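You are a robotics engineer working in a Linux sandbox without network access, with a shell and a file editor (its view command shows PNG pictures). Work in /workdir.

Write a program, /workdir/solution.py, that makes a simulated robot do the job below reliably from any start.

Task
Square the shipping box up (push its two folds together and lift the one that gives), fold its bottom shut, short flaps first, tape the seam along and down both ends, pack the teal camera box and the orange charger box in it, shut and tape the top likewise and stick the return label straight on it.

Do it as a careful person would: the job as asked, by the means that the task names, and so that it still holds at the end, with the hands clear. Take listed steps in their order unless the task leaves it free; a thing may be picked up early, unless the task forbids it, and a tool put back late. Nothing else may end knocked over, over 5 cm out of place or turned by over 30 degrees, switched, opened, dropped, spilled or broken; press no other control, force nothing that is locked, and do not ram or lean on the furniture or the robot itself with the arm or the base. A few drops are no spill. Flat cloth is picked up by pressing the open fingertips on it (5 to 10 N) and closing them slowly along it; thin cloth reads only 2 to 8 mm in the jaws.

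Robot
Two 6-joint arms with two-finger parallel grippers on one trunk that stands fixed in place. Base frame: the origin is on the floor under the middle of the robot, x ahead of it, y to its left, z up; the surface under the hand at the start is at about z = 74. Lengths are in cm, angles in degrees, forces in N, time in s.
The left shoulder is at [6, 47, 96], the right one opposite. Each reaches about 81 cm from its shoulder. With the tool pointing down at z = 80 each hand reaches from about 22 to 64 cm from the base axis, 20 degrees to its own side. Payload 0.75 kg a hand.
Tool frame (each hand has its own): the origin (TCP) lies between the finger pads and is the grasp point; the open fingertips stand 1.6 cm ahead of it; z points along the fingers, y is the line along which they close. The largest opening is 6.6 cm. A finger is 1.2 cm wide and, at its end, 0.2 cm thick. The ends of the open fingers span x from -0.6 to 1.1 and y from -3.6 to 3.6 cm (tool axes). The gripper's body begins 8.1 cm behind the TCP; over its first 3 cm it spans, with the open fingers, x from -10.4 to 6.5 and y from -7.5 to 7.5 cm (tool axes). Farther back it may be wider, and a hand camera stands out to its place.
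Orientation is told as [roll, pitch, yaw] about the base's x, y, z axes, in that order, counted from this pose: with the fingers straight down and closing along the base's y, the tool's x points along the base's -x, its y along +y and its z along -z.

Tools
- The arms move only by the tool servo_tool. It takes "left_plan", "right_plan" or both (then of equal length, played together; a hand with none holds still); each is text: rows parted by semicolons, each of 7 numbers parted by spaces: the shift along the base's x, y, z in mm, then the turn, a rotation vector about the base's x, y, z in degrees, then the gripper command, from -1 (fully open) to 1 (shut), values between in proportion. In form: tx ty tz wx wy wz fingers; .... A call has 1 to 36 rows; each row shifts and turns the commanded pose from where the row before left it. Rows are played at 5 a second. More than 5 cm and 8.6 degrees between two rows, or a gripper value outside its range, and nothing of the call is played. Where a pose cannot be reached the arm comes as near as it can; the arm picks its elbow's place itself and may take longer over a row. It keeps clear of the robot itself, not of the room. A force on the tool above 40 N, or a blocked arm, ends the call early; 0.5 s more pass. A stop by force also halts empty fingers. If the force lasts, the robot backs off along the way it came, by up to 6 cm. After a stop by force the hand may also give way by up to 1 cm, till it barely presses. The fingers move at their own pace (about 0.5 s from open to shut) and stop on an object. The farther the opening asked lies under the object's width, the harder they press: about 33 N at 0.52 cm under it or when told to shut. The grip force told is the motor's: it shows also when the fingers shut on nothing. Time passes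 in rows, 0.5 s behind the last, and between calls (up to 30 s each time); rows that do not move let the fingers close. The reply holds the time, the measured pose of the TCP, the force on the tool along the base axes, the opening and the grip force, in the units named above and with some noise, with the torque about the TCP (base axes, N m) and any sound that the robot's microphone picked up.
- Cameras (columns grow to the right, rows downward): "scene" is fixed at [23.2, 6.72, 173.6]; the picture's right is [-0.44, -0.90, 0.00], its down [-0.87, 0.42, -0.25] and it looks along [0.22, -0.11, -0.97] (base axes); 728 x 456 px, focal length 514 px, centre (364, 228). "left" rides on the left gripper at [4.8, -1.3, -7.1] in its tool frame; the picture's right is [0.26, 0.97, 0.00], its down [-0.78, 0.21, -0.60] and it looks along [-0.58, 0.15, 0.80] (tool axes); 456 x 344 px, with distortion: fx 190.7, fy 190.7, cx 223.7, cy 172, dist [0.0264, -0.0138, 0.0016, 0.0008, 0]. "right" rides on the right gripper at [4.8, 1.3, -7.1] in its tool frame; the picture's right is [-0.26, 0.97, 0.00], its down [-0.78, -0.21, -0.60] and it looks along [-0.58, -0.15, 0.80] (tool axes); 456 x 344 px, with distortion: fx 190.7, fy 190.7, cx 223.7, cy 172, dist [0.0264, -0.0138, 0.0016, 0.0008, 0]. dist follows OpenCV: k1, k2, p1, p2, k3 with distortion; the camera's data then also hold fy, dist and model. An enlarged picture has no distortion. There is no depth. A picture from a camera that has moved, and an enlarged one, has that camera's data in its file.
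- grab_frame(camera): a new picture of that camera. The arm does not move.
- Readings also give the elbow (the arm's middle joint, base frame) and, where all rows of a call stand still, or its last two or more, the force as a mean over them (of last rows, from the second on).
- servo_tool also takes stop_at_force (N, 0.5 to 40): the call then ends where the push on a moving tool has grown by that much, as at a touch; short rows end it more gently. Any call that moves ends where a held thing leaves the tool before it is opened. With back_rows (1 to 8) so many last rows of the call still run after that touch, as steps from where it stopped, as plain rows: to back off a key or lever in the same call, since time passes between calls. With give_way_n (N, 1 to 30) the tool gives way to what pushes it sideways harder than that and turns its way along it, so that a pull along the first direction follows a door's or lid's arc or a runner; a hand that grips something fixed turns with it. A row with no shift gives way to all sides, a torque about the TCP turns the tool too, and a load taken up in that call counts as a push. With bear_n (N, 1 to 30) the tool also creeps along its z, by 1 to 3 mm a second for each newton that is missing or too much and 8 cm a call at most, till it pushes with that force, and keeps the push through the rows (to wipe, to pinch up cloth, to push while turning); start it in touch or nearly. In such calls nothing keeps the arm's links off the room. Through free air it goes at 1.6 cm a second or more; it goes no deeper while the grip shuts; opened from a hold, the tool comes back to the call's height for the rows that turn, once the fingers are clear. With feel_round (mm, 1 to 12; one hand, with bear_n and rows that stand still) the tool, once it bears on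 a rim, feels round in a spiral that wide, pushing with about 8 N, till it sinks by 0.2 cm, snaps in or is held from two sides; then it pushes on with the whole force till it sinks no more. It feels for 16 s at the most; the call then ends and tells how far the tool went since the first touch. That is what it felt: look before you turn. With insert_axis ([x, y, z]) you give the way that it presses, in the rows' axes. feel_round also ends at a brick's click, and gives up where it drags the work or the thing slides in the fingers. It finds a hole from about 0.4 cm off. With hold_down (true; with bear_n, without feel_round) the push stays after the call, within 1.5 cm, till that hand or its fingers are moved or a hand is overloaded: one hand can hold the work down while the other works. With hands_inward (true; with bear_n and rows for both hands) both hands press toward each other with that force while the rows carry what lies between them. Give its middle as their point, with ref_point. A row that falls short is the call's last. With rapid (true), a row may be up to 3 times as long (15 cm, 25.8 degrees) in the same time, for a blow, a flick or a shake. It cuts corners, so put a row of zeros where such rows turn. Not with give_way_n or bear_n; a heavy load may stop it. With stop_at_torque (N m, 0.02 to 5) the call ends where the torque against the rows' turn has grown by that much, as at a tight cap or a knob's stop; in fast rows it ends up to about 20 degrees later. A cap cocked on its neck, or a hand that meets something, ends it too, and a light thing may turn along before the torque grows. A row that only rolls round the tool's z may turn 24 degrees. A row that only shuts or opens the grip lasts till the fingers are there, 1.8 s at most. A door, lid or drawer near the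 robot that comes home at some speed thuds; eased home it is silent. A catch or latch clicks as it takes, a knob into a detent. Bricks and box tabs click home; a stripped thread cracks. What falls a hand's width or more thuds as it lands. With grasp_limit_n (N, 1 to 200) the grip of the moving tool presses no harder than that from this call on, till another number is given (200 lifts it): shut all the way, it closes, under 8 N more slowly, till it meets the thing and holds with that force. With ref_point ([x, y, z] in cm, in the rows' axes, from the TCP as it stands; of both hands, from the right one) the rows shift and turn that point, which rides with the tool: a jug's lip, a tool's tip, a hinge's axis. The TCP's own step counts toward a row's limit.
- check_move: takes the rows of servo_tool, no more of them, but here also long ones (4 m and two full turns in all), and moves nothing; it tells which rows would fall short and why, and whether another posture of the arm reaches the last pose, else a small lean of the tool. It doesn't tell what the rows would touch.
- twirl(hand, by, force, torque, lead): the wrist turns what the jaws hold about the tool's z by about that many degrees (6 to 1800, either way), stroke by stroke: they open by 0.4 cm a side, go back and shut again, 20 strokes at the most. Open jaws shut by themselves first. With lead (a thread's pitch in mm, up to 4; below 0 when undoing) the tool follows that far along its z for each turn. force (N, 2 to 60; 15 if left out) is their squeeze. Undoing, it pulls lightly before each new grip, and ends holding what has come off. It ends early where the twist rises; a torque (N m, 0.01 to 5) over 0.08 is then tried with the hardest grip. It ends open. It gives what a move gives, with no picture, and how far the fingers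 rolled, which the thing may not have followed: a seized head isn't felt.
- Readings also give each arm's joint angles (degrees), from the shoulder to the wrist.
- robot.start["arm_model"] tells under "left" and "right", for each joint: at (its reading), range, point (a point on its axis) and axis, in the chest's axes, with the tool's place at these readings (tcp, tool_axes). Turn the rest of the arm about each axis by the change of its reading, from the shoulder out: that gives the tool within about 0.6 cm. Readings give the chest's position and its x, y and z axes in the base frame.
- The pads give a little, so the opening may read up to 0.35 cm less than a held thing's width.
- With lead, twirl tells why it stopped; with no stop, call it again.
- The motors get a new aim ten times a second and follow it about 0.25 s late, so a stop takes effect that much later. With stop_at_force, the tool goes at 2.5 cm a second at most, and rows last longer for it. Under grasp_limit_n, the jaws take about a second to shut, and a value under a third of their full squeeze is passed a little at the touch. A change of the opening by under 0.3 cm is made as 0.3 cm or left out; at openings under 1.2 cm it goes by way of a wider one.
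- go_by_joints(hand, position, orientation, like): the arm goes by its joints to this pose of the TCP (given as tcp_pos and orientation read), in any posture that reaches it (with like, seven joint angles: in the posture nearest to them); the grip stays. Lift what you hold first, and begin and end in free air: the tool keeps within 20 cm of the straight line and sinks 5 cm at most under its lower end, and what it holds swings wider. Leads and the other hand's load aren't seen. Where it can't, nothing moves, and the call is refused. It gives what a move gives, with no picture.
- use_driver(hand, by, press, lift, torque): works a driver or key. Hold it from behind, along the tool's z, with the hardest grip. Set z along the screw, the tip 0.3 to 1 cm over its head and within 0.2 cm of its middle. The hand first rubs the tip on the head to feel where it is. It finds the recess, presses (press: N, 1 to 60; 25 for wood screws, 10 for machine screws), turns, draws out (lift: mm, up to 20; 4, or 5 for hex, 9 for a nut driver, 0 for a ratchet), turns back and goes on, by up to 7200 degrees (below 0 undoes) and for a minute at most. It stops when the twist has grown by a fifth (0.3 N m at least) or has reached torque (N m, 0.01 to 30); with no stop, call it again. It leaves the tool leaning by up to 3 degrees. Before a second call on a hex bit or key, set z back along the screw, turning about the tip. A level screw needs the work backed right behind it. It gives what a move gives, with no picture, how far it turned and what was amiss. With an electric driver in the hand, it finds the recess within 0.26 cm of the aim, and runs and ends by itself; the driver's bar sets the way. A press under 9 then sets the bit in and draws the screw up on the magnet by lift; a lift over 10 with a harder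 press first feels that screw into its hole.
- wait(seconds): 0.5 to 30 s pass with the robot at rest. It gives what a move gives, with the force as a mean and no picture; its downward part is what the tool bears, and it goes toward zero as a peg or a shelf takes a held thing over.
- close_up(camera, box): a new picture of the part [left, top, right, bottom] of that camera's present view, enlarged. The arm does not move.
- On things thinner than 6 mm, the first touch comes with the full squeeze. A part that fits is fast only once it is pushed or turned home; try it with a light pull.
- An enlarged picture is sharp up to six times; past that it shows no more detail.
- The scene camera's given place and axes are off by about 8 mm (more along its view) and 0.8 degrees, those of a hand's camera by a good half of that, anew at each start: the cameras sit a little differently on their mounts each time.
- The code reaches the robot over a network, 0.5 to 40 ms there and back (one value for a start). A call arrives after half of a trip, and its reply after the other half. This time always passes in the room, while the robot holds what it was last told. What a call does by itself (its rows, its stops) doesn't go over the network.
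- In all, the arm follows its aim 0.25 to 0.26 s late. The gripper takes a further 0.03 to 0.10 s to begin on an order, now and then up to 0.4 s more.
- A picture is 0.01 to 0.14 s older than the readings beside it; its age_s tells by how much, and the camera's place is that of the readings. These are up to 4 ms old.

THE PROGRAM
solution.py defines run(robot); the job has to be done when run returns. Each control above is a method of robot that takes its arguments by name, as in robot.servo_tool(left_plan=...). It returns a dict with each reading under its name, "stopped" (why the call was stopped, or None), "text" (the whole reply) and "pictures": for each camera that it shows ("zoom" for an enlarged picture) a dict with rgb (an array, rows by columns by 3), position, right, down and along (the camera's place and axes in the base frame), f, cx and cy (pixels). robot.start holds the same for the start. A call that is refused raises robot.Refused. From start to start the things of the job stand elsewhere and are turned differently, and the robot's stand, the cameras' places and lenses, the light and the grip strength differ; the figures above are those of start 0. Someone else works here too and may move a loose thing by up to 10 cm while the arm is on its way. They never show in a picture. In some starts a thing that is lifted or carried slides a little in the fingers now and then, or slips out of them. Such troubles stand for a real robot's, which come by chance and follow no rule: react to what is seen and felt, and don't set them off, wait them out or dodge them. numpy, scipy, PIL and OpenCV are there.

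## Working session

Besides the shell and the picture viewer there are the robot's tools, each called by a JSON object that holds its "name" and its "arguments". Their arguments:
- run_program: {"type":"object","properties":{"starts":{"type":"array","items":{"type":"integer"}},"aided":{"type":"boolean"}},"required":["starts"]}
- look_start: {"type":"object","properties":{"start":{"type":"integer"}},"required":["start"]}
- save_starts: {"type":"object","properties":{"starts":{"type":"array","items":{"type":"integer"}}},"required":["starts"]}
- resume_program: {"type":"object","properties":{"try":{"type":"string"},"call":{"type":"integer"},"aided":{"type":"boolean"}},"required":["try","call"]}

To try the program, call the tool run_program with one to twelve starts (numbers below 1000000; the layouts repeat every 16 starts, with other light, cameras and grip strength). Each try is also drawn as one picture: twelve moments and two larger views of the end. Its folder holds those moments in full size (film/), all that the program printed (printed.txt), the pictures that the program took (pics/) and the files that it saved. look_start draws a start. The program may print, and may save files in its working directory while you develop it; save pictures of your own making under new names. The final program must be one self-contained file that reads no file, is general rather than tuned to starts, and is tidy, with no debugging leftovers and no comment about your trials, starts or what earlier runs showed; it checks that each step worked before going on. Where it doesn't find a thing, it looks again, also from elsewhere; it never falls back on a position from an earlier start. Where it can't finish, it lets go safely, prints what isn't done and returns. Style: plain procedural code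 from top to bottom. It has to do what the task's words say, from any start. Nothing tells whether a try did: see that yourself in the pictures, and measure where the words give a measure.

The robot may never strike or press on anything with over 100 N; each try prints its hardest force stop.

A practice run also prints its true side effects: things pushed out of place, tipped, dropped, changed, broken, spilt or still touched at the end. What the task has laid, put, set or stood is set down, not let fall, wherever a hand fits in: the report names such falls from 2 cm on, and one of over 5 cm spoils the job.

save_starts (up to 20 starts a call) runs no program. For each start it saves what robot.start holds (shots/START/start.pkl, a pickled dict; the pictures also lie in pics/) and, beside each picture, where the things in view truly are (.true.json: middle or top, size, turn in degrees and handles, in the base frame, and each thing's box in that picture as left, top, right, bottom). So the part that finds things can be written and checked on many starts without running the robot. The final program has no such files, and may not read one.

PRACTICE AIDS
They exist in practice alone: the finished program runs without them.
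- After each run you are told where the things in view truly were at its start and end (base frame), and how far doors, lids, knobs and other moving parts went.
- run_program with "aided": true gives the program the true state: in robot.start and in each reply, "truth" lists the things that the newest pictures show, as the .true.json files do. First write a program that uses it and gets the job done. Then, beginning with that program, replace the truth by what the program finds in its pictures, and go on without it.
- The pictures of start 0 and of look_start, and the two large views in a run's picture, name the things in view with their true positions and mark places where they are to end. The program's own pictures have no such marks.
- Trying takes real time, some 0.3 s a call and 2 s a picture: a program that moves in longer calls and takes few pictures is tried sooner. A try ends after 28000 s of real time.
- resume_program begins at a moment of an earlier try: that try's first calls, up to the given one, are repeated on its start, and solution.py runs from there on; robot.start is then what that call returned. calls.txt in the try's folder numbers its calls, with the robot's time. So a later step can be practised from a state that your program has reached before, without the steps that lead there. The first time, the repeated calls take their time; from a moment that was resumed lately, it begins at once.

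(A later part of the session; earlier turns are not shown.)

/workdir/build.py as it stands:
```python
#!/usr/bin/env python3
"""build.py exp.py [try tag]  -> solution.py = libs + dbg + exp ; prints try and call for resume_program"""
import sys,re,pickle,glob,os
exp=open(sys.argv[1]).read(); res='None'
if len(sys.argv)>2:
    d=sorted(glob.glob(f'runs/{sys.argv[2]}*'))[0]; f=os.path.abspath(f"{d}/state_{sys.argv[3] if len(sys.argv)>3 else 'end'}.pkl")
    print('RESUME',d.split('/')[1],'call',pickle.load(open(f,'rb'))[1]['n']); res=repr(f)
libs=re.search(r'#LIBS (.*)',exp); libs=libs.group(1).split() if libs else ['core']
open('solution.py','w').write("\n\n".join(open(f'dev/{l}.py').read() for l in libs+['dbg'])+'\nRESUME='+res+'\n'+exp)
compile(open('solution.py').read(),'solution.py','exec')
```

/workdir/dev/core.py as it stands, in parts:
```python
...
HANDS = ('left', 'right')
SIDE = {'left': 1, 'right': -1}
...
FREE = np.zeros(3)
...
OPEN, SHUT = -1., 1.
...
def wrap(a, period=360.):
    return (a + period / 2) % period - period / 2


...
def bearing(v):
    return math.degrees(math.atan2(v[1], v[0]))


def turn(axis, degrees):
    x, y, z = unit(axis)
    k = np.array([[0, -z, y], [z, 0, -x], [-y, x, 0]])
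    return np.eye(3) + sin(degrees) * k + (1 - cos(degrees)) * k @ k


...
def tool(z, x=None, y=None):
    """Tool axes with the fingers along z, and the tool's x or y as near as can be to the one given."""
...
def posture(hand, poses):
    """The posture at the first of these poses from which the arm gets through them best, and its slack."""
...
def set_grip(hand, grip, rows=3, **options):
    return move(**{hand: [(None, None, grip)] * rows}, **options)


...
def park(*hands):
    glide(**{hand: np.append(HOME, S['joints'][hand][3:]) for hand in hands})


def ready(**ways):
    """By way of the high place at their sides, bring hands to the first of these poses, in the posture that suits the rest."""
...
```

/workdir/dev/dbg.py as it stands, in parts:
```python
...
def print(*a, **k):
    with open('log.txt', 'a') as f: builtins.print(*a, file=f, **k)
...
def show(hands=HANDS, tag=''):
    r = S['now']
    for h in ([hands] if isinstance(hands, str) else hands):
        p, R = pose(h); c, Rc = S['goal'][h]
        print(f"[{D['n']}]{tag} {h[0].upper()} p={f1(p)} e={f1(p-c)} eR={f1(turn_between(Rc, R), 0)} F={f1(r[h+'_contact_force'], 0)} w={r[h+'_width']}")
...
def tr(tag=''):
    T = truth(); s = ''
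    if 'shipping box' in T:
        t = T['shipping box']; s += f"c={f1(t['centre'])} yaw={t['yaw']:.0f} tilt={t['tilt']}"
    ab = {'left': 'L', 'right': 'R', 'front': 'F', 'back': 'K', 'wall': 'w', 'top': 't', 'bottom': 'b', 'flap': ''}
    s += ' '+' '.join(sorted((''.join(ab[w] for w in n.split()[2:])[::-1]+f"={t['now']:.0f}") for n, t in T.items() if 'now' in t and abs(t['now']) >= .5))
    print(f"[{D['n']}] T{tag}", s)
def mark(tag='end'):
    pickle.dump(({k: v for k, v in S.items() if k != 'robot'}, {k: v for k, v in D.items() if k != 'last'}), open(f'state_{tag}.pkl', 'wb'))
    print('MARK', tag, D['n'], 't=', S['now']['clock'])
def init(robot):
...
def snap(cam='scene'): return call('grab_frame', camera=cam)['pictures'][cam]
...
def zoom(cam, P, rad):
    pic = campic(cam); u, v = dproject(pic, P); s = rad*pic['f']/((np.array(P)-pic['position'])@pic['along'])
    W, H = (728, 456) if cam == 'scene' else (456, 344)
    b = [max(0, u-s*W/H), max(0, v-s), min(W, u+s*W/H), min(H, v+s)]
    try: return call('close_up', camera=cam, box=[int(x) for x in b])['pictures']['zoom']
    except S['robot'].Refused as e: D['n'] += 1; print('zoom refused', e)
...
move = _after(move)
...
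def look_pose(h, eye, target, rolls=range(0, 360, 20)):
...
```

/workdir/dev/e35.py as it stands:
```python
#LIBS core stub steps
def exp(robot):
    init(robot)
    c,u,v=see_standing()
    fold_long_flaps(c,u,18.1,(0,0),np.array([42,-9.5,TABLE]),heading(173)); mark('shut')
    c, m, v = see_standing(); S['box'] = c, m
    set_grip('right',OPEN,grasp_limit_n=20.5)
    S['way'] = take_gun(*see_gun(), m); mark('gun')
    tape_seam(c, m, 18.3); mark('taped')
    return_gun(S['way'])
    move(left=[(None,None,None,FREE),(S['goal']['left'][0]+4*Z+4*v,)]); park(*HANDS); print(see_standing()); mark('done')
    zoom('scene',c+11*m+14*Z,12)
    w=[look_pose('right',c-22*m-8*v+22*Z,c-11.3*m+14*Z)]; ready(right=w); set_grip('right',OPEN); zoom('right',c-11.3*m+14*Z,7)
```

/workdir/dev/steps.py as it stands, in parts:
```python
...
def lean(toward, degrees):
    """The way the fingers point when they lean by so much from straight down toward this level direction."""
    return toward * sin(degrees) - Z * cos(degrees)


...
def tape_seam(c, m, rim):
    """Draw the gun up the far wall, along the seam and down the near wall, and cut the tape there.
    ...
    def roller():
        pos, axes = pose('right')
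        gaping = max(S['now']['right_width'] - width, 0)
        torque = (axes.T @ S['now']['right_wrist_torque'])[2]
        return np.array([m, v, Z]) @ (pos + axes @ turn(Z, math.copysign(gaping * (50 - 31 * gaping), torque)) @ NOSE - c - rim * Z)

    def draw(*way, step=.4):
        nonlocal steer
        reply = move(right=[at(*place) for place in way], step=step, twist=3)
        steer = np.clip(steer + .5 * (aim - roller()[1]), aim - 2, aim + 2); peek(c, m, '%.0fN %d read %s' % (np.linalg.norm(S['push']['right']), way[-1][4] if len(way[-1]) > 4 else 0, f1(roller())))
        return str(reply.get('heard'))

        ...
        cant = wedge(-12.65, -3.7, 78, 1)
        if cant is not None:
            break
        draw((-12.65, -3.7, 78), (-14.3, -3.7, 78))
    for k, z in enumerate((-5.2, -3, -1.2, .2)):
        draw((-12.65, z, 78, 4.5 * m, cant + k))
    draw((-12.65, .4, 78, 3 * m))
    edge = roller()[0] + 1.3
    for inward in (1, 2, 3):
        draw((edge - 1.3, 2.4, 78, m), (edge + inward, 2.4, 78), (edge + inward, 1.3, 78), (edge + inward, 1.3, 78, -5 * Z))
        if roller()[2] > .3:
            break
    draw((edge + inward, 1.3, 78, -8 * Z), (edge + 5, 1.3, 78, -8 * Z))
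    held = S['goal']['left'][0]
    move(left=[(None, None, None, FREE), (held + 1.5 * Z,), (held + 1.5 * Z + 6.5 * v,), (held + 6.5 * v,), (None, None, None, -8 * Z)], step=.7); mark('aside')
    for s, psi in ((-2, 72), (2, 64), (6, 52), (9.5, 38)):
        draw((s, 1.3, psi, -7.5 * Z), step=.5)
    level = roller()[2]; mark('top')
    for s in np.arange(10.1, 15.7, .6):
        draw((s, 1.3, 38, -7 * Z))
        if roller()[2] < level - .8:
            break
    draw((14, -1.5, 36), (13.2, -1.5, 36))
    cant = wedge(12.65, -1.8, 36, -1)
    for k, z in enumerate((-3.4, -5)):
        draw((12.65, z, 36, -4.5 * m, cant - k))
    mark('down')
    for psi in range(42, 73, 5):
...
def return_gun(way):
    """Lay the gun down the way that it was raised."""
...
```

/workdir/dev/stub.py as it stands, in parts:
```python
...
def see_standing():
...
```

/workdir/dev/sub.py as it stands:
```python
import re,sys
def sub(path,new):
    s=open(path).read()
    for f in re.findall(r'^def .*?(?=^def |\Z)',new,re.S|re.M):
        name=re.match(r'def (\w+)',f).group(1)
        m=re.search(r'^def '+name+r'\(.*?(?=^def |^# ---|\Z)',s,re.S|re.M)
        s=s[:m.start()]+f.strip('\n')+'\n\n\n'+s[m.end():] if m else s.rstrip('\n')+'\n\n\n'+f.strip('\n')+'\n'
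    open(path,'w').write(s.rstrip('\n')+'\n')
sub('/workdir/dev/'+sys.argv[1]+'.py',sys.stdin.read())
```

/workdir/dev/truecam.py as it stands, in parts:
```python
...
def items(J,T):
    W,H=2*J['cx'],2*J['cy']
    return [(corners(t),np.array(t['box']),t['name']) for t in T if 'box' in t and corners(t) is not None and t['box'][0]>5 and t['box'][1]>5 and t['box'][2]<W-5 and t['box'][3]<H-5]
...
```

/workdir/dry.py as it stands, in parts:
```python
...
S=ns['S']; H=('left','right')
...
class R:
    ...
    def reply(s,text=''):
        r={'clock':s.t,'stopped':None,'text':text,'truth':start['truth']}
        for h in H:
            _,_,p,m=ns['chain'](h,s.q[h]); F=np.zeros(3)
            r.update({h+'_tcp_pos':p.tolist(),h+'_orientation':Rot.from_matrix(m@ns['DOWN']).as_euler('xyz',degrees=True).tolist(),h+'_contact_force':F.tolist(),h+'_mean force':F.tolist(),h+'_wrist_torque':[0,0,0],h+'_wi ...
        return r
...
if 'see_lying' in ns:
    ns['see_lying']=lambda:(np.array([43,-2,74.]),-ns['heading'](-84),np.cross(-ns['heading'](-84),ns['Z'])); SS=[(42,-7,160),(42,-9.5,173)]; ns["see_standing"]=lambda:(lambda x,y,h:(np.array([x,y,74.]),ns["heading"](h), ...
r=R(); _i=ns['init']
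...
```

```bash
cd /workdir && python3 dev/sub.py steps <<'E'
def pinching(hand, c, u, rim, style, a, back=0.):
    """The pose in which a hand has its long flap, standing at angle a, between the fingers."""
    roll, slant = style
    m, axes = turn(u, -SIDE[hand] * a), tool(lean(-u, slant), x=roll * u)
    return c + (2.5 + 2 * SIDE[hand]) * u + SIDE[hand] * 8.2 * np.cross(u, Z) + rim * Z + m @ (5.5 * Z - back * axes[:, 2]), m @ axes


def pinch_long_flaps(c, u, rim, angles, then, to, to_u):
    """Pinch both long flaps, which stand at these angles, and slide the box to its place; gives the hands' styles."""
    styles, ways, spin = {}, {}, wrap(bearing(to_u) - bearing(u))
    for hand, first, later in zip(HANDS, angles, then):
        choices = {style: [pinching(hand, c, u, rim, style, first, 7)]
                   + [pinching(hand, c + (to - c) * part, turn(Z, spin * part) @ u, rim + up, style, first)
                      for part, up in ((0, 0), (0, .5), (.5, .5), (1, .5), (1, 0))]
                   + [pinching(hand, to, to_u, rim, style, a) for a in np.linspace(first, later, 5)]
                   for style in ((1, 28), (-1, 28), (1, 22 + 8 * SIDE[hand]), (-1, 22 + 8 * SIDE[hand]))}
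        styles[hand] = max(choices, key=lambda style: posture(hand, choices[style])[1]); print(hand, [round(posture(hand, way)[1]) for way in choices.values()])
        ways[hand] = choices[styles[hand]]
    ready(**ways)
    move(**{hand: [(None, None, OPEN), way[1]] for hand, way in ways.items()}, step=2)
    move(**{hand: [(None, None, SHUT)] * 4 for hand in HANDS}); show(); snap(); tr()
    move(**{hand: way[2:6] for hand, way in ways.items()}, step=.7, twist=3); show(); snap(); tr()
    return styles
E
sed -i 's/np.array(\[42,-9.5,TABLE\]),heading(173)/np.array([42,-11,TABLE]),heading(174)/' dev/e35.py && sed -i 's/(42,-9.5,173)/(42,-11,174)/' dry.py && python3 build.py dev/e35.py 052 138 && python3 dry.py 3 | cut -c1-150 | head -70
```

```text
RESUME 052_start3 call 138
left [31, 31, 32, 32]
right [30, 30, 18, 18]
  !![142] right other arm 1.7
  !![143] left other arm 1.7
  !![143] right other arm 1.7
  !![144] left other arm 2.1
  !![144] right other arm 2.1
  !![146] left other arm 2.4
  !![146] right other arm 2.2
  !![148] right other arm 2.4
  !![150] right other arm 2.1
  !![151] right other arm 1.8
MARK right 161 t= 43.20000000000007
MARK left 175 t= 68.70000000000033
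MARK shut 178 t= 74.9000000000004
MARK gun 195 t= 102.20000000000068
MARK beside 196 t= 106.90000000000074
File "solution.py", line 872, in exp
tape_seam(c, m, 18.3); mark('taped')
File "solution.py", line 695, in tape_seam
draw((-12.65, z, 78, 4.5 * m, cant + k))
TypeError: unsupported operand type(s) for +: 'NoneType' and 'int'

dry t= 163
```

```bash
cd /workdir && sed -i 's/(2.5 + 2 \* SIDE\[hand\]) \* u + SIDE/(2 + 3.5 * SIDE[hand]) * u + SIDE/' dev/steps.py && sed -i "s/r={'clock':s.t,'stopped':None,/r={'clock':s.t,'heard':'rip','stopped':None,/" dry.py && python3 build.py dev/e35.py 052 138 && python3 dry.py 3 | cut -c1-150 | head -70
```

```text
RESUME 052_start3 call 138
left [32, 32, 33, 33]
right [30, 30, 17, 17]
  !![142] right other arm 3.8
  !![143] left other arm 3.8
  !![143] right other arm 3.8
  !![146] left other arm 3.8
  !![148] right other arm 3.7
  !![150] right other arm 3.5
  !![151] right other arm 3.6
MARK right 161 t= 43.20000000000007
MARK left 175 t= 68.70000000000033
MARK shut 178 t= 74.9000000000004
MARK gun 195 t= 102.20000000000068
MARK beside 196 t= 106.90000000000074
MARK aside 217 t= 127.80000000000096
MARK top 225 t= 141.8000000000003
MARK down 253 t= 157.5999999999998
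MARK taped 268 t= 171.59999999999923
(array([ 42., -11.,  74.]), array([-0.99,  0.1 ,  0.  ]), array([0.1 , 0.99, 0.  ]))
MARK done 276 t= 194.09999999999815

dry t= 205
```

{"name": "resume_program", "arguments": {"try": "052_start3", "call": 138, "aided": true}}

```text
start 3: the program ran to its end; ended at 260 s after 11 calls; force stops 0; side effects: parcel front bottom is still touched; picture: runs/085_start3/film.png
truly, at the start (base frame, cm): shipping box middle [41.5, 0.0, 74.2], turned -70.0 degrees; teal camera box middle [47.2, 26.9, 76.1], turned -158.0 degrees; shipping box inside top [37.3, -1.5, 82.3], turned -70.0 degrees; orange charger box middle [33.0, 24.6, 75.7], turned 14.0 degrees; return label middle [61.4, 30.5, 81.5], turned -112.0 degrees; shipping box left bottom flap middle [32.3, -0.1, 74.8], turned to 0.0 degrees (shut 90.0, open 0.0); shipping box front bottom flap middle [32.9, -3.1, 74.2], turned to 0.0 degrees (shut 90.0, open 0.0); shipping box left wall middle [40.5, 2.8, 74.8], turned to 2.0 degrees (shut 90.0, open 0.0); shipping box back bottom flap middle [38.3, -18.2, 75.1], turned to 0.0 degrees (shut 90.0, open 0.0); shipping box back wall middle [46.9, -15.1, 75.1], turned to 178.0 degrees (shut 90.0, open 0.0); shipping box left top flap middle [48.7, 5.8, 74.8], turned to 0.0 degrees (shut 90.0, open 0.0); shipping box front top flap middle [50.1, 3.0, 74.2], turned to 0.0 degrees (shut 90.0, open 0.0); shipping box back top flap middle [55.5, -12.0, 75.1], turned to 0.0 degrees (shut 90.0, open 0.0); label feeder middle [63.8, 29.5, 77.7], turned -112.0 degrees
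truly, at the end (base frame, cm): shipping box middle [41.5, -18.8, 87.4], turned -7.0 degrees; teal camera box middle [47.1, 27.0, 76.1], turned -159.0 degrees; shipping box inside top [42.5, -10.6, 91.7], turned -7.0 degrees; orange charger box middle [33.0, 24.6, 75.7], turned 14.0 degrees; return label middle [61.4, 30.5, 81.5], turned -112.0 degrees; shipping box front bottom flap middle [41.8, -16.7, 96.0], turned to 28.7 degrees (shut 90.0, open 0.0); shipping box back bottom flap middle [43.9, 1.6, 92.3], turned to -88.2 degrees (shut 90.0, open 0.0); shipping box right bottom flap middle [49.6, -11.4, 91.8], turned to 91.7 degrees (shut 90.0, open 0.0); shipping box left bottom flap middle [35.4, -9.8, 91.6], turned to 95.1 degrees (shut 90.0, open 0.0); shipping box back wall middle [43.5, -2.5, 87.1], turned to 90.4 degrees (shut 90.0, open 0.0); shipping box left wall middle [31.4, -9.4, 87.3], turned to 89.6 degrees (shut 90.0, open 0.0); shipping box right wall middle [53.6, -11.9, 87.3], turned to 89.6 degrees (shut 90.0, open 0.0); shipping box front top flap middle [41.5, -18.9, 78.3], turned to 0.5 degrees (shut 90.0, open 0.0); shipping box back top flap middle [43.5, -2.7, 78.0], turned to -0.5 degrees (shut 90.0, open 0.0); shipping box left top flap middle [31.4, -9.5, 78.5], turned to 0.0 degrees (shut 90.0, open 0.0); shipping box right top flap middle [53.6, -12.1, 78.5], turned to 0.0 degrees (shut 90.0, open 0.0)
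truly, parts that move: shipping box left bottom flap turns from 90 (shut) to 0 (open) degrees: 0 at the start, 0 to 156.2 on the way, 95.1 at the end; shipping box front bottom flap turns from 90 (shut) to 0 (open) degrees: 0 at the start, 0 to 28.7 on the way, 28.7 at the end; shipping box left wall turns from 90 (shut) to 0 (open) degrees: 2 at the start, 2 to 132.5 on the way, 89.6 at the end; shipping box back bottom flap turns from 90 (shut) to 0 (open) degrees: 0 at the start, -156.7 to 0 on the way, -88.2 at the end; shipping box back wall turns from 90 (shut) to 0 (open) degrees: 178 at the start, 47.5 to 178 on the way, 90.4 at the end; shipping box left top flap turns from 90 (shut) to 0 (open) degrees: 0 at the start, 0 to 0 on the way, 0 at the end; shipping box front top flap turns from 90 (shut) to 0 (open) degrees: 0 at the start, -0.1 to 1.5 on the way, 0.5 at the end; shipping box back top flap turns from 90 (shut) to 0 (open) degrees: 0 at the start, -0.5 to 2.3 on the way, -0.5 at the end
```

```bash
cd /workdir && ./l 085 170
```

```text
== 085_start3
[139] T c=38.8 -14.0 87.1 yaw=-20 tilt=90 bF=1 bK=-88 bL=95 bR=92 tF=0 wK=92 wL=88 wR=88
left [32, 32, 32, 32]
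right [30, 30, 17, 17]
[145] L p=39.5 3.3 97.7 e=0.1 0.1 0.1 eR=-0 -0 0 F=-2 2 2 w=0.0
[145] R p=40.4 -14.6 97.6 e=0.0 -0.1 -0.0 eR=-0 0 0 F=-1 -0 4 w=0.24
[146] T c=38.8 -13.8 87.1 yaw=-20 tilt=90 bF=1 bK=-88 bL=95 bR=92 tK=2 wK=92 wL=88 wR=88
[147] L p=37.3 -2.3 97.7 e=-0.1 -0.1 0.1 eR=-0 -0 -0 F=1 -3 4 w=0.0
[147] R p=42.6 -19.2 97.6 e=-0.1 0.1 -0.0 eR=0 -0 0 F=3 6 7 w=0.24
[148] T c=40.9 -18.7 87.1 yaw=-7 tilt=90 bK=-88 bL=95 bR=92 tK=1 wK=92 wL=88 wR=88
[149] >> right hand out of reach, approached as far as the arm can: row 13 (row 13: the arm would meet the other arm; short by 0.3 cm and 3.0 degrees)
[149] >> the right forearm leant on something, up to 8 N
[149] L p=37.7 -2.0 97.4 e=0.3 0.3 -0.2 eR=-0 0 1 F=1 0 2 w=0.0
[149] R p=43.4 -16.6 97.2 e=0.0 0.0 0.0 eR=0 0 0 F=-6 -12 1 w=0.28
ABORT
```

```bash
cd /workdir && grep -n "fold_long_flaps(" dev/e*.py | tail -5; grep -n "fold_long_flaps(" runs/067_start3/solution.py 2>/dev/null; ls runs/067_start3 | head; ./l 067 150 | head -60
```

```text
dev/e24.py:4:    fold_long_flaps(c,u,18.1,-88); park('right'); show(); print(see_standing()); mark('shut')
dev/e27.py:7:    fold_long_flaps(c,u,18.1,-88); park('right'); show(); print(see_standing()); mark('shut')
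dev/e28.py:5:    fold_long_flaps(c,u,18.1,(-88,0)); park('right'); show(); print(see_standing()); mark('shut')
dev/e35.py:5:    fold_long_flaps(c,u,18.1,(0,0),np.array([42,-11,TABLE]),heading(174)); mark('shut')
536:def fold_long_flaps(c, u, rim, angles, to, to_u):
827:    fold_long_flaps(c, u, 18.1, (-88, 0), np.array([42.5, -10, 74]), heading(168)); park('right'); mark('shut')
calls.txt
data.jsonl
film
film.png
log.txt
p139_s.json
p139_s.png
p147_s.json
p147_s.png
p149_s.json
== 067_start3
[139] T c=38.8 -14.0 87.1 yaw=-20 tilt=90 bF=1 bK=-88 bL=95 bR=92 tF=0 wK=92 wL=88 wR=88
left [14, -9]
right [23, 23]
[146] L p=44.4 7.0 93.0 e=-0.2 -0.2 0.7 eR=-1 0 0 F=-6 2 2 w=0.25
[146] R p=37.2 -13.5 97.5 e=0.1 -0.1 -0.1 eR=0 -0 -0 F=-0 -1 5 w=0.24
[147] T c=38.8 -13.8 87.1 yaw=-20 tilt=88 bF=2 bK=-89 bL=95 bR=92 tK=1 wK=92 wL=88 wR=88
[148] L p=43.2 3.7 92.9 e=-0.2 -0.1 0.6 eR=-1 0 1 F=3 -1 1 w=0.24
[148] R p=38.8 -17.5 97.6 e=-0.0 0.1 0.0 eR=0 -0 -0 F=2 6 5 w=0.24
[149] T c=40.3 -17.5 87.1 yaw=-12 tilt=89 bF=1 bK=-89 bL=95 bR=92 tK=1 wK=92 wL=88 wR=88
[150] L p=43.3 3.8 92.8 e=-0.1 0.0 0.5 eR=-1 0 1 F=-1 1 0 w=0.25
[150] R p=39.5 -14.4 96.7 e=0.0 -0.1 0.3 eR=0 -0 -1 F=-6 -11 -1 w=0.28
[151] T c=40.5 -17.6 87.5 yaw=-12 tilt=90 bF=34 bK=-87 bL=95 bR=92 tK=1 wK=92 wL=88 wR=88
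[152] T c=40.5 -17.6 87.2 yaw=-12 tilt=89 bF=14 bK=-88 bL=95 bR=92 tK=1 wK=92 wL=88 wR=88
[159] T c=40.4 -17.6 87.1 yaw=-12 tilt=89 bF=14 bK=-88 bL=95 bR=92 tK=1 wK=92 wL=88 wR=88
[160] L p=43.8 4.4 92.7 e=0.4 0.6 0.4 eR=-1 0 1 F=-0 3 0 w=0.25
[160] R p=39.9 -14.1 98.1 e=-0.3 0.5 0.8 eR=1 -0 1 F=-8 -6 6 w=0.0
[161] T c=41.3 -17.0 87.1 yaw=-11 tilt=90 bF=44 bK=-88 bL=95 bR=92 tK=1 wK=92 wL=88 wR=88
[162] L p=43.5 4.1 92.7 e=0.1 0.3 0.4 eR=-1 0 1 F=-0 0 -0 w=0.25
[162] R p=41.6 -13.6 94.0 e=0.1 0.1 0.6 eR=1 -0 0 F=2 1 17 w=0.0
[163] T c=41.9 -17.5 87.1 yaw=-11 tilt=90 bF=90 bK=-88 bL=95 bR=92 tF=2 tK=1 wK=88 wL=92 wR=92
MARK right 163 t= 283.9
[164] L p=42.3 -0.9 97.7 e=-0.0 0.2 0.1 eR=-0 0 1 F=-13 19 -10 w=0.25
[164] R p=41.7 -13.6 94.1 e=0.1 0.1 0.7 eR=1 -0 -0 F=0 1 16 w=0.0
[165] T c=41.8 -18.0 87.1 yaw=-11 tilt=89 bF=90 bK=-6 bL=95 bR=92 tF=4 wK=88 wL=92 wR=92
[166] T c=41.8 -17.9 87.1 yaw=-11 tilt=90 bF=90 bK=-40 bL=95 bR=92 tF=5 tK=1 wK=88 wL=92 wR=92
[171] T c=41.8 -17.9 87.1 yaw=-11 tilt=90 bF=90 bK=-40 bL=95 bR=92 tF=5 tK=1 wK=88 wL=92 wR=92
[172] L p=42.8 1.7 99.4 e=0.1 0.0 0.3 eR=-1 1 -0 F=2 1 -7 w=0.0
[172] R p=41.6 -13.6 94.0 e=0.0 0.1 0.6 eR=1 -0 -0 F=-1 0 15 w=0.0
[173] T c=41.8 -18.1 87.1 yaw=-11 tilt=90 bF=90 bK=-12 bL=95 bR=92 tF=6 wK=88 wL=92 wR=92
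[174] L p=37.5 -5.4 94.2 e=-0.3 -0.3 0.8 eR=-1 1 -1 F=4 -3 16 w=0.0
[174] R p=41.6 -13.6 93.9 e=0.0 0.1 0.5 eR=1 -0 -0 F=1 0 14 w=0.0
[175] T c=41.7 -18.2 87.1 yaw=-11 tilt=90 bF=90 bK=90 bL=95 bR=92 tF=7 tK=-1 wK=88 wL=92 wR=92
MARK left 175 t= 314.3
[176] L p=37.0 -9.2 94.2 e=0.1 0.0 0.8 eR=-1 0 -0 F=-0 1 14 w=0.0
[176] R p=41.6 -13.6 93.9 e=0.0 0.1 0.5 eR=1 -0 -0 F=-0 0 15 w=0.0
[177] T c=41.7 -18.5 87.1 yaw=-11 tilt=90 bF=90 bK=88 bL=95 bR=96 tF=9 wK=88 wL=92 wR=92
MARK shut 179 t= 322.5
[180] T c=41.7 -18.5 87.1 yaw=-11 tilt=90 bF=91 bK=88 bL=95 bR=98 tF=9 wK=88 wL=92 wR=92
[187] gun phi=-103 pry=-1 h=2.4 0.4 0.8 roller=64.5 -46.0 76.9 w=2.18 F=4 -1 6
[191] gun phi=-103 pry=-0 h=2.3 -0.3 2.2 roller=52.3 -40.9 87.2 w=2.17 F=2 -1 -12
MARK gun 191 t= 348.1
[193]  s,v,z= -14.1 1.5 13.9 Tz=0.05 psi=80 pry=-0 F= 13 -7 -3 box 41.7 -18.5 87.1 -11.0 90.6 87.7
MARK beside 193 t= 352.9
[204] 14 s,v,z= -12.5 1.6 12.3 Tz=-0.98 psi=77 pry=12 F= -17 5 -8 box 41.6 -18.5 87.1 -11.0 90.6 87.7
[206]  s,v,z= -12.5 2.2 17.2 Tz=-0.91 psi=76 pry=13 F= -9 2 -12 box 41.6 -18.5 87.1 -11.0 90.6 87.7
[208]  s,v,z= -12.6 1.6 17.5 Tz=-0.13 psi=79 pry=3 F= -6 2 -10 box 41.6 -18.5 87.1 -11.0 90.6 87.7
edge -10.611260572827812
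[210]  s,v,z= -10.8 1.4 19.9 Tz=-0.14 psi=77 pry=1 F= -15 6 -5 box 41.6 -18.5 87.1 -11.0 90.6 87.8
[211] >> heard: rip, rip, rip
[212]  s,v,z= -6.9 1.2 19.7 Tz=-0.46 psi=74 pry=1 F= -9 3 7 box 41.7 -18.4 87.1 -11.0 90.6 90.5
MARK aside 213 t= 377.9
[214] >> heard: rip, rip, rip
[215]  s,v,z= -1.8 1.0 19.6 Tz=-0.68 psi=61 pry=3 F= -8 5 5 box 41.7 -18.1 87.1 -11.0 90.5 90.5
[216] >> heard: rip, rip, rip, rip
[217]  s,v,z= 6.2 0.8 19.6 Tz=-0.65 psi=41 pry=6 F= -6 6 -1 box 41.8 -17.9 87.1 -11.0 90.5 90.5
MARK top 217 t= 389.3
8.5 8.8 0.5
[219] >> heard: rip
9.0 9.2 0.5
```

```bash
cd /workdir && sed -i 's/(2 + 3.5 \* SIDE\[hand\]) \* u + SIDE/2 * u + SIDE/; s/for style in ((1, 28), (-1, 28), (1, 22 + 8 \* SIDE\[hand\]), (-1, 22 + 8 \* SIDE\[hand\]))}/for style in ((1, 28), (-1, 28), (1, 12), (-1, 12))}/' dev/steps.py && sed -i 's/18.1,(0,0)/18.1,(-88,0)/; s/\[42,-11,TABLE\]/[42,-11,TABLE]/' dev/e35.py && python3 build.py dev/e35.py 052 138 && python3 dry.py 3 | cut -c1-150 | head -70
```

```text
RESUME 052_start3 call 138
left [-6, -26, 11, -11]
right [30, 30, 17, 17]
MARK right 163 t= 44.500000000000064
MARK left 175 t= 75.10000000000043
MARK shut 178 t= 81.30000000000051
MARK gun 195 t= 108.60000000000079
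MARK beside 196 t= 113.30000000000085
MARK aside 217 t= 134.2000000000007
MARK top 225 t= 148.20000000000002
MARK down 253 t= 163.99999999999952
MARK taped 268 t= 177.99999999999895
(array([ 42., -11.,  74.]), array([-0.99,  0.1 ,  0.  ]), array([0.1 , 0.99, 0.  ]))
MARK done 276 t= 200.49999999999787

dry t= 212
```

{"name": "resume_program", "arguments": {"try": "052_start3", "call": 138, "aided": true}}

```text
start 3: the program ran to its end; ended at 427 s after 139 calls; force stops 0; side effects: parcel back bottom is still touched; tape gun is still touched; picture: runs/086_start3/film.png
truly, at the start (base frame, cm): shipping box middle [41.5, 0.0, 74.2], turned -70.0 degrees; teal camera box middle [47.2, 26.9, 76.1], turned -158.0 degrees; shipping box inside top [37.3, -1.5, 82.3], turned -70.0 degrees; orange charger box middle [33.0, 24.6, 75.7], turned 14.0 degrees; return label middle [61.4, 30.5, 81.5], turned -112.0 degrees; shipping box left bottom flap middle [32.3, -0.1, 74.8], turned to 0.0 degrees (shut 90.0, open 0.0); shipping box front bottom flap middle [32.9, -3.1, 74.2], turned to 0.0 degrees (shut 90.0, open 0.0); shipping box left wall middle [40.5, 2.8, 74.8], turned to 2.0 degrees (shut 90.0, open 0.0); shipping box back bottom flap middle [38.3, -18.2, 75.1], turned to 0.0 degrees (shut 90.0, open 0.0); shipping box back wall middle [46.9, -15.1, 75.1], turned to 178.0 degrees (shut 90.0, open 0.0); shipping box left top flap middle [48.7, 5.8, 74.8], turned to 0.0 degrees (shut 90.0, open 0.0); shipping box front top flap middle [50.1, 3.0, 74.2], turned to 0.0 degrees (shut 90.0, open 0.0); shipping box back top flap middle [55.5, -12.0, 75.1], turned to 0.0 degrees (shut 90.0, open 0.0); label feeder middle [63.8,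 29.5, 77.7], turned -112.0 degrees
truly, at the end (base frame, cm): shipping box middle [34.8, -18.1, 87.1], turned -2.0 degrees; teal camera box middle [47.1, 27.0, 76.1], turned -159.0 degrees; shipping box inside top [35.1, -9.9, 91.6], turned -2.0 degrees; orange charger box middle [33.0, 24.6, 75.7], turned 14.0 degrees; return label middle [61.4, 30.5, 81.5], turned -112.0 degrees; shipping box back bottom flap middle [34.9, -5.8, 92.2], turned to 90.5 degrees (shut 90.0, open 0.0); shipping box back wall middle [35.1, -1.7, 87.1], turned to 88.8 degrees (shut 90.0, open 0.0); shipping box right bottom flap middle [42.1, -10.2, 91.7], turned to 92.3 degrees (shut 90.0, open 0.0); shipping box front bottom flap middle [35.0, -14.0, 92.2], turned to 90.3 degrees (shut 90.0, open 0.0); shipping box left bottom flap middle [27.8, -9.5, 91.5], turned to 95.0 degrees (shut 90.0, open 0.0); red tape gun middle [24.9, -10.6, 105.4], turned -14.0 degrees; shipping box right wall middle [46.1, -10.3, 87.1], turned to 91.2 degrees (shut 90.0, open 0.0); shipping box left wall middle [23.8, -9.5, 87.1], turned to 91.2 degrees (shut 90.0, open 0.0); shipping box back top flap middle [35.0, -1.8, 78.0], turned to 1.4 degrees (shut 90.0, open 0.0); shipping box left top flap middle [23.8, -9.5, 78.4], turned to 0.0 degrees (shut 90.0, open 0.0); shipping box front top flap middle [34.8, -18.0, 78.0], turned to 1.4 degrees (shut 90.0, open 0.0)
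truly, parts that move: shipping box left bottom flap turns from 90 (shut) to 0 (open) degrees: 0 at the start, 0 to 95.2 on the way, 95 at the end; shipping box front bottom flap turns from 90 (shut) to 0 (open) degrees: 0 at the start, 0 to 90.7 on the way, 90.3 at the end; shipping box left wall turns from 90 (shut) to 0 (open) degrees: 2 at the start, 2 to 91.4 on the way, 91.2 at the end; shipping box back bottom flap turns from 90 (shut) to 0 (open) degrees: 0 at the start, -88.4 to 90.5 on the way, 90.5 at the end; shipping box back wall turns from 90 (shut) to 0 (open) degrees: 178 at the start, 88.6 to 178 on the way, 88.8 at the end; shipping box left top flap turns from 90 (shut) to 0 (open) degrees: 0 at the start, 0 to 0 on the way, 0 at the end; shipping box front top flap turns from 90 (shut) to 0 (open) degrees: 0 at the start, -0.4 to 8.5 on the way, 1.4 at the end; shipping box back top flap turns from 90 (shut) to 0 (open) degrees: 0 at the start, -0.9 to 1.6 on the way, 1.4 at the end
```

```bash
cd /workdir && ./l 086 150 | grep -v -e '\] [LR] p='
```

```text
== 086_start3
[139] T c=38.8 -14.0 87.1 yaw=-20 tilt=90 bF=1 bK=-88 bL=95 bR=92 tF=0 wK=92 wL=88 wR=88
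left [-6, -26, 11, -11]
right [30, 30, 17, 17]
[148] T c=38.9 -13.7 87.1 yaw=-20 tilt=89 bF=2 bK=-88 bL=95 bR=92 tK=1 wK=92 wL=88 wR=88
[150] T c=41.1 -18.7 87.1 yaw=-6 tilt=89 bF=1 bK=-88 bL=95 bR=92 tK=1 wK=91 wL=89 wR=89
[152] T c=41.1 -18.7 87.3 yaw=-6 tilt=90 bF=35 bK=-87 bL=95 bR=92 tK=1 wK=91 wL=89 wR=89
[153] T c=41.1 -18.7 87.1 yaw=-6 tilt=90 bF=14 bK=-88 bL=95 bR=92 tK=1 wK=91 wL=89 wR=89
[160] T c=40.9 -18.8 87.1 yaw=-6 tilt=90 bF=14 bK=-88 bL=95 bR=92 tK=1 wK=91 wL=89 wR=89
[162] T c=41.5 -18.2 87.1 yaw=-5 tilt=90 bF=45 bK=-87 bL=95 bR=92 tK=1 wK=92 wL=88 wR=88
[164] T c=42.0 -18.6 87.1 yaw=-6 tilt=90 bF=90 bK=-87 bL=95 bR=92 tF=1 tK=1 wK=89 wL=91 wR=91
MARK right 164 t= 285.4
[166] T c=42.0 -19.0 87.1 yaw=-6 tilt=89 bF=90 bK=-6 bL=95 bR=92 tF=3 wK=89 wL=91 wR=91
[167] T c=42.0 -18.9 87.1 yaw=-6 tilt=90 bF=90 bK=-40 bL=95 bR=92 tF=3 tK=2 wK=89 wL=91 wR=91
[172] T c=42.0 -18.9 87.1 yaw=-6 tilt=90 bF=90 bK=-40 bL=95 bR=92 tF=3 tK=2 wK=89 wL=91 wR=91
[174] T c=42.0 -19.1 87.1 yaw=-6 tilt=90 bF=90 bK=-12 bL=95 bR=92 tF=5 wK=89 wL=91 wR=91
[176] T c=42.0 -19.2 87.1 yaw=-6 tilt=90 bF=90 bK=90 bL=95 bR=92 tF=6 tK=-1 wK=89 wL=91 wR=91
MARK left 176 t= 317.1
[178] T c=41.9 -19.7 87.1 yaw=-6 tilt=90 bF=91 bK=88 bL=95 bR=100 tF=8 tK=1 wK=89 wL=91 wR=91
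MARK shut 179 t= 323.6
[180] T c=41.9 -19.7 87.1 yaw=-6 tilt=90 bF=91 bK=88 bL=95 bR=100 tF=8 tK=1 wK=89 wL=91 wR=91
[189] gun phi=-97 pry=-0 h=2.4 0.3 -0.5 roller=64.5 -46.1 76.9 w=2.18 F=-3 0 4
[191] gun phi=-97 pry=-0 h=2.4 0.4 -0.4 roller=62.3 -46.0 76.7 w=2.18 F=2 1 -11
[193] gun phi=-96 pry=-0 h=2.3 0.4 -0.4 roller=58.7 -44.9 76.2 w=2.18 F=-10 1 -0
[195] gun phi=-95 pry=-0 h=2.5 0.4 -0.3 roller=52.6 -41.4 75.4 w=2.18 F=1 -1 3
[197] gun phi=-96 pry=0 h=2.5 0.4 -0.2 roller=52.9 -41.7 87.0 w=2.18 F=2 -1 -12
MARK gun 197 t= 354.4
MARK beside 198 t= 359.2
[200] 0N 0 read -14.1 -0.2 -3.5 true -14.7 0.2 14.4 Tz=0.11 psi=78 phi=-95.2 pry=-0 w=2.18 41.9 -19.6 90.7 
[202] 0N 0 read -13.0 -0.0 -3.9 true -13.6 0.6 13.9 Tz=0.13 psi=79 phi=-94.6 pry=0 w=2.18 41.9 -19.6 90.7 
[204] 4N 0 read -12.0 -0.0 -4.1 true -12.5 0.5 13.7 Tz=-0.40 psi=80 phi=-94.7 pry=0 w=2.19 41.9 -19.6 90.7 
[206] 4N 3 read -11.9 -0.1 -4.0 true -12.6 0.5 13.8 Tz=-0.60 psi=80 phi=-94.6 pry=3 w=2.24 41.9 -19.6 90.7 
[208] 4N 7 read -11.9 -0.1 -3.9 true -12.7 0.5 13.7 Tz=-0.59 psi=80 phi=-94.6 pry=7 w=2.32 41.9 -19.6 90.7 
[210] 4N 10 read -11.9 -0.1 -3.8 true -12.7 0.7 13.8 Tz=-0.64 psi=80 phi=-94.1 pry=10 w=2.40 41.9 -19.6 90.7 
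[212] 4N 14 read -11.9 -0.1 -3.8 true -12.5 0.7 13.9 Tz=-0.65 psi=80 phi=-94.2 pry=12 w=2.49 41.9 -19.6 90.7 
[214] 4N 17 read -12.0 -0.0 -3.6 true -12.7 0.7 13.9 Tz=-0.82 psi=80 phi=-94.4 pry=15 w=2.58 41.9 -19.6 90.7 rip
[216] 4N 20 read -11.7 0.1 -4.2 true -12.7 0.8 13.2 Tz=-0.89 psi=79 phi=-94.3 pry=18 w=2.67 41.9 -19.6 90.7 
[218] 4N 21 read -11.6 -0.1 -3.3 true -12.6 0.9 14.2 Tz=-0.95 psi=81 phi=-93.8 pry=18 w=2.69 41.9 -19.7 90.7 
[220] 4N 22 read -11.6 -0.0 -1.4 true -12.5 0.9 16.0 Tz=-0.92 psi=81 phi=-93.9 pry=19 w=2.74 41.9 -19.7 90.7 rip
[222] 4N 23 read -11.5 -0.1 0.0 true -12.6 1.2 17.4 Tz=-0.96 psi=81 phi=-93.1 pry=20 w=2.77 41.9 -19.7 90.7 rip
[224] 3N 0 read -11.9 0.3 0.3 true -12.7 1.7 17.3 Tz=-0.03 psi=79 phi=-92.8 pry=1 w=2.19 41.9 -19.7 90.7 
[226] 5N 0 read -11.3 -0.4 1.9 true -12.2 1.0 18.9 Tz=-0.36 psi=74 phi=-92.7 pry=2 w=2.21 41.9 -19.6 90.7 rip
[228] 8N 0 read -11.3 -1.2 0.3 true -12.7 1.2 17.1 Tz=-0.58 psi=65 phi=-90.1 pry=11 w=2.43 41.9 -19.7 90.7 
MARK aside 229 t= 390.4
[231] 8N 0 read -3.4 -0.2 0.0 true -4.9 3.2 16.6 Tz=-0.46 psi=70 phi=-87.4 pry=2 w=2.20 34.8 -18.1 90.3 
[233] 8N 0 read -2.7 -0.3 1.9 true -4.5 4.3 18.8 Tz=-0.60 psi=53 phi=-84.8 pry=10 w=2.42 34.8 -18.1 90.3 
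[235] 8N 0 read 3.2 0.9 2.8 true 1.4 5.6 19.9 Tz=-0.24 psi=43 phi=-84.5 pry=11 w=2.45 34.8 -18.1 90.3 
[237] 8N 0 read 6.7 0.1 3.3 true 4.5 3.6 20.6 Tz=-0.45 psi=30 phi=-87.5 pry=10 w=2.42 34.8 -18.1 90.2 
MARK top 237 t= 404.8
[239] 7N 0 read 7.1 -0.1 3.7 true 5.0 3.5 20.9 Tz=-0.54 psi=30 phi=-87.3 pry=10 w=2.43 34.8 -18.1 90.2 
[241] 7N 0 read 7.5 0.0 3.8 true 5.2 3.4 21.1 Tz=-0.60 psi=29 phi=-87.9 pry=10 w=2.43 34.8 -18.1 90.2 
[242] >> heard: snap, rip
[243] 7N 0 read 10.1 0.6 2.5 true 8.0 1.9 19.7 Tz=-0.37 psi=34 phi=-92.8 pry=6 w=2.33 34.8 -18.1 90.4 snap, rip
[245] 7N 0 read 10.7 0.3 2.6 true 8.6 1.7 19.7 Tz=-0.37 psi=34 phi=-92.9 pry=6 w=2.33 34.8 -18.1 90.4 
[247] 7N 0 read 11.3 0.0 2.6 true 9.2 1.5 19.7 Tz=-0.29 psi=34 phi=-92.5 pry=6 w=2.33 34.8 -18.1 90.4 
[249] 7N 0 read 11.8 0.0 2.6 true 9.7 1.6 19.7 Tz=-0.35 psi=34 phi=-92.5 pry=6 w=2.33 34.8 -18.1 90.4 
[251] 7N 0 read 12.4 -0.0 2.6 true 10.2 1.5 19.7 Tz=-0.35 psi=33 phi=-92.5 pry=7 w=2.33 34.8 -18.1 90.4 
[253] 7N 0 read 13.0 0.1 2.6 true 10.8 1.5 19.7 Tz=-0.37 psi=33 phi=-92.8 pry=7 w=2.33 34.8 -18.1 90.4 
[255] 7N 0 read 13.7 0.1 2.6 true 11.6 1.7 19.7 Tz=-0.37 psi=34 phi=-92.2 pry=6 w=2.33 34.8 -18.1 90.4 
[257] 7N 0 read 14.3 0.1 2.6 true 12.0 1.7 19.7 Tz=-0.32 psi=34 phi=-92.1 pry=7 w=2.33 34.8 -18.1 90.4 
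[259] 0N 0 read 11.4 0.6 2.2 true 9.1 1.5 19.6 Tz=-0.04 psi=27 phi=-94.2 pry=6 w=2.32 34.8 -18.1 90.4 rip
[261] 4N 0 read 12.1 -0.2 -0.4 true 7.5 0.9 19.8 Tz=0.07 psi=26 phi=-93.4 pry=5 w=2.28 34.8 -18.1 90.4 
[263] 4N -3 read 9.6 -0.2 2.3 true 7.1 0.8 19.8 Tz=-0.09 psi=25 phi=-93.8 pry=2 w=2.23 34.8 -18.1 90.4 
[265] 4N -7 read 9.6 -0.0 2.3 true 7.1 1.0 19.7 Tz=0.15 psi=25 phi=-93.7 pry=-0 w=2.18 34.8 -18.1 90.4 
[266] >> heard: snap
[267] 4N -10 read 9.4 -0.0 2.5 true 7.0 0.6 19.8 Tz=0.40 psi=25 phi=-94.8 pry=-1 w=2.19 34.8 -18.1 90.4 snap
[269] 4N -14 read 9.2 -0.0 2.8 true 7.1 -0.8 19.7 Tz=0.46 psi=25 phi=-98.2 pry=-4 w=2.24 34.8 -18.1 90.4 
[271] 4N -17 read 8.7 -0.1 3.5 true 6.8 -1.9 20.3 Tz=0.37 psi=22 phi=-101.1 pry=-5 w=2.25 34.8 -18.1 90.4 
[273] 4N -21 read 8.2 -0.2 4.4 true 6.2 -2.1 21.2 Tz=0.45 psi=20 phi=-101.3 pry=-5 w=2.25 34.8 -18.1 90.3 
[275] 4N -24 read 7.7 -0.3 5.4 true 6.0 -2.8 22.0 Tz=0.43 psi=17 phi=-102.9 pry=-6 w=2.25 34.8 -18.1 90.3 
[277] 4N -28 read 7.2 -0.2 6.4 true 5.4 -2.6 23.1 Tz=0.41 psi=14 phi=-102.6 pry=-6 w=2.25 34.8 -18.1 90.3 
File "solution.py", line 872, in exp
tape_seam(c, m, 18.3); mark('taped')
File "solution.py", line 715, in tape_seam
draw((12.65, z, 36, -4.5 * m, cant - k))
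TypeError: unsupported operand type(s) for -: 'NoneType' and 'int'
```

```bash
cd /workdir && python3 - <<'E'
s=open('dev/steps.py').read()
old=s[s.index("    for inward in (1, 2, 3):"):s.index("    held = S['goal']['left'][0]")]
new='''    for high in (3.6, 4.4, 5.2):
        draw((edge - 1.3, high, 78, m), (edge + 2.2, high, 78))
        if roller()[0] > edge + .7:
            break
    draw((edge + 2.2, 2, 78), (edge + 2.2, 2, 78, -7 * Z))
    draw((edge + 5, 2, 78, -8 * Z))
'''
s=s.replace(old,new)
s=s.replace("draw((s, 1.3, psi, -7.5 * Z), step=.5)","draw((s, 2, psi, -7.5 * Z), step=.5)").replace("draw((s, 1.3, 38, -7 * Z))","draw((s, 2, 38, -7 * Z))")
open('dev/steps.py','w').write(s)
E
cat > dev/e36.py <<'E'
#LIBS core stub steps
def exp(robot):
    init(robot)
    c, m = S['box']; v = np.cross(m, Z)
    tape_seam(c, m, 18.3); mark('taped')
    return_gun(S['way'])
    move(left=[(None,None,None,FREE),(S['goal']['left'][0]+4*Z+4*v,)]); park(*HANDS); print(see_standing()); mark('done')
    zoom('scene',c+11*m+14*Z,12)
    w=[look_pose('right',c-22*m-8*v+22*Z,c-11.3*m+14*Z)]; ready(right=w); set_grip('right',OPEN); zoom('right',c-11.3*m+14*Z,7)
E
python3 build.py dev/e36.py 086 gun && python3 dry.py 3 | grep -e '!!' -e File -e Error
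```

```text
RESUME 086_start3 call 197
```

{"name": "resume_program", "arguments": {"try": "086_start3", "call": 197, "aided": true}}

```text
start 3: the program ran to its end; ended at 475 s after 97 calls; force stops 0; side effects: none; picture: runs/087_start3/film.png
truly, at the start (base frame, cm): shipping box middle [41.5, 0.0, 74.2], turned -70.0 degrees; teal camera box middle [47.2, 26.9, 76.1], turned -158.0 degrees; shipping box inside top [37.3, -1.5, 82.3], turned -70.0 degrees; orange charger box middle [33.0, 24.6, 75.7], turned 14.0 degrees; return label middle [61.4, 30.5, 81.5], turned -112.0 degrees; shipping box left bottom flap middle [32.3, -0.1, 74.8], turned to 0.0 degrees (shut 90.0, open 0.0); shipping box front bottom flap middle [32.9, -3.1, 74.2], turned to 0.0 degrees (shut 90.0, open 0.0); shipping box left wall middle [40.5, 2.8, 74.8], turned to 2.0 degrees (shut 90.0, open 0.0); shipping box back bottom flap middle [38.3, -18.2, 75.1], turned to 0.0 degrees (shut 90.0, open 0.0); shipping box back wall middle [46.9, -15.1, 75.1], turned to 178.0 degrees (shut 90.0, open 0.0); shipping box left top flap middle [48.7, 5.8, 74.8], turned to 0.0 degrees (shut 90.0, open 0.0); shipping box front top flap middle [50.1, 3.0, 74.2], turned to 0.0 degrees (shut 90.0, open 0.0); shipping box back top flap middle [55.5, -12.0, 75.1], turned to 0.0 degrees (shut 90.0, open 0.0); label feeder middle [63.8, 29.5, 77.7], turned -112.0 degrees
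truly, at the end (base frame, cm): shipping box middle [43.2, -19.2, 87.1], turned -4.0 degrees; teal camera box middle [47.1, 27.0, 76.1], turned -159.0 degrees; shipping box inside top [43.7, -11.1, 91.6], turned -4.0 degrees; orange charger box middle [33.0, 24.6, 75.7], turned 14.0 degrees; return label middle [61.4, 30.5, 81.5], turned -112.0 degrees; shipping box right wall middle [54.7, -11.8, 87.1], turned to 91.2 degrees (shut 90.0, open 0.0); shipping box right bottom flap middle [50.7, -11.6, 91.7], turned to 92.4 degrees (shut 90.0, open 0.0); shipping box right top flap middle [54.7, -11.8, 78.4], turned to 0.0 degrees (shut 90.0, open 0.0); shipping box front bottom flap middle [43.5, -15.2, 92.2], turned to 90.4 degrees (shut 90.0, open 0.0); shipping box back bottom flap middle [43.6, -6.9, 92.2], turned to 90.5 degrees (shut 90.0, open 0.0); shipping box back wall middle [43.9, -2.9, 87.1], turned to 88.8 degrees (shut 90.0, open 0.0); shipping box leaflet middle [77.7, -13.2, 87.3], turned -90.0 degrees; shipping box front top flap middle [43.2, -19.2, 78.0], turned to 0.7 degrees (shut 90.0, open 0.0); shipping box left bottom flap middle [36.4, -10.5, 91.5], turned to 95.1 degrees (shut 90.0, open 0.0); shipping box back top flap middle [43.9, -3.0, 78.0], turned to 1.8 degrees (shut 90.0, open 0.0); shipping box left wall middle [32.4, -10.3, 87.1], turned to 91.2 degrees (shut 90.0, open 0.0)
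truly, parts that move: shipping box left bottom flap turns from 90 (shut) to 0 (open) degrees: 0 at the start, 0 to 95.2 on the way, 95.1 at the end; shipping box front bottom flap turns from 90 (shut) to 0 (open) degrees: 0 at the start, 0 to 90.7 on the way, 90.4 at the end; shipping box left wall turns from 90 (shut) to 0 (open) degrees: 2 at the start, 2 to 91.4 on the way, 91.2 at the end; shipping box back bottom flap turns from 90 (shut) to 0 (open) degrees: 0 at the start, -88.4 to 90.5 on the way, 90.5 at the end; shipping box back wall turns from 90 (shut) to 0 (open) degrees: 178 at the start, 88.6 to 178 on the way, 88.8 at the end; shipping box left top flap turns from 90 (shut) to 0 (open) degrees: 0 at the start, 0 to 0 on the way, 0 at the end; shipping box front top flap turns from 90 (shut) to 0 (open) degrees: 0 at the start, -0.4 to 8.5 on the way, 0.7 at the end; shipping box back top flap turns from 90 (shut) to 0 (open) degrees: 0 at the start, -0.9 to 5 on the way, 1.8 at the end
```

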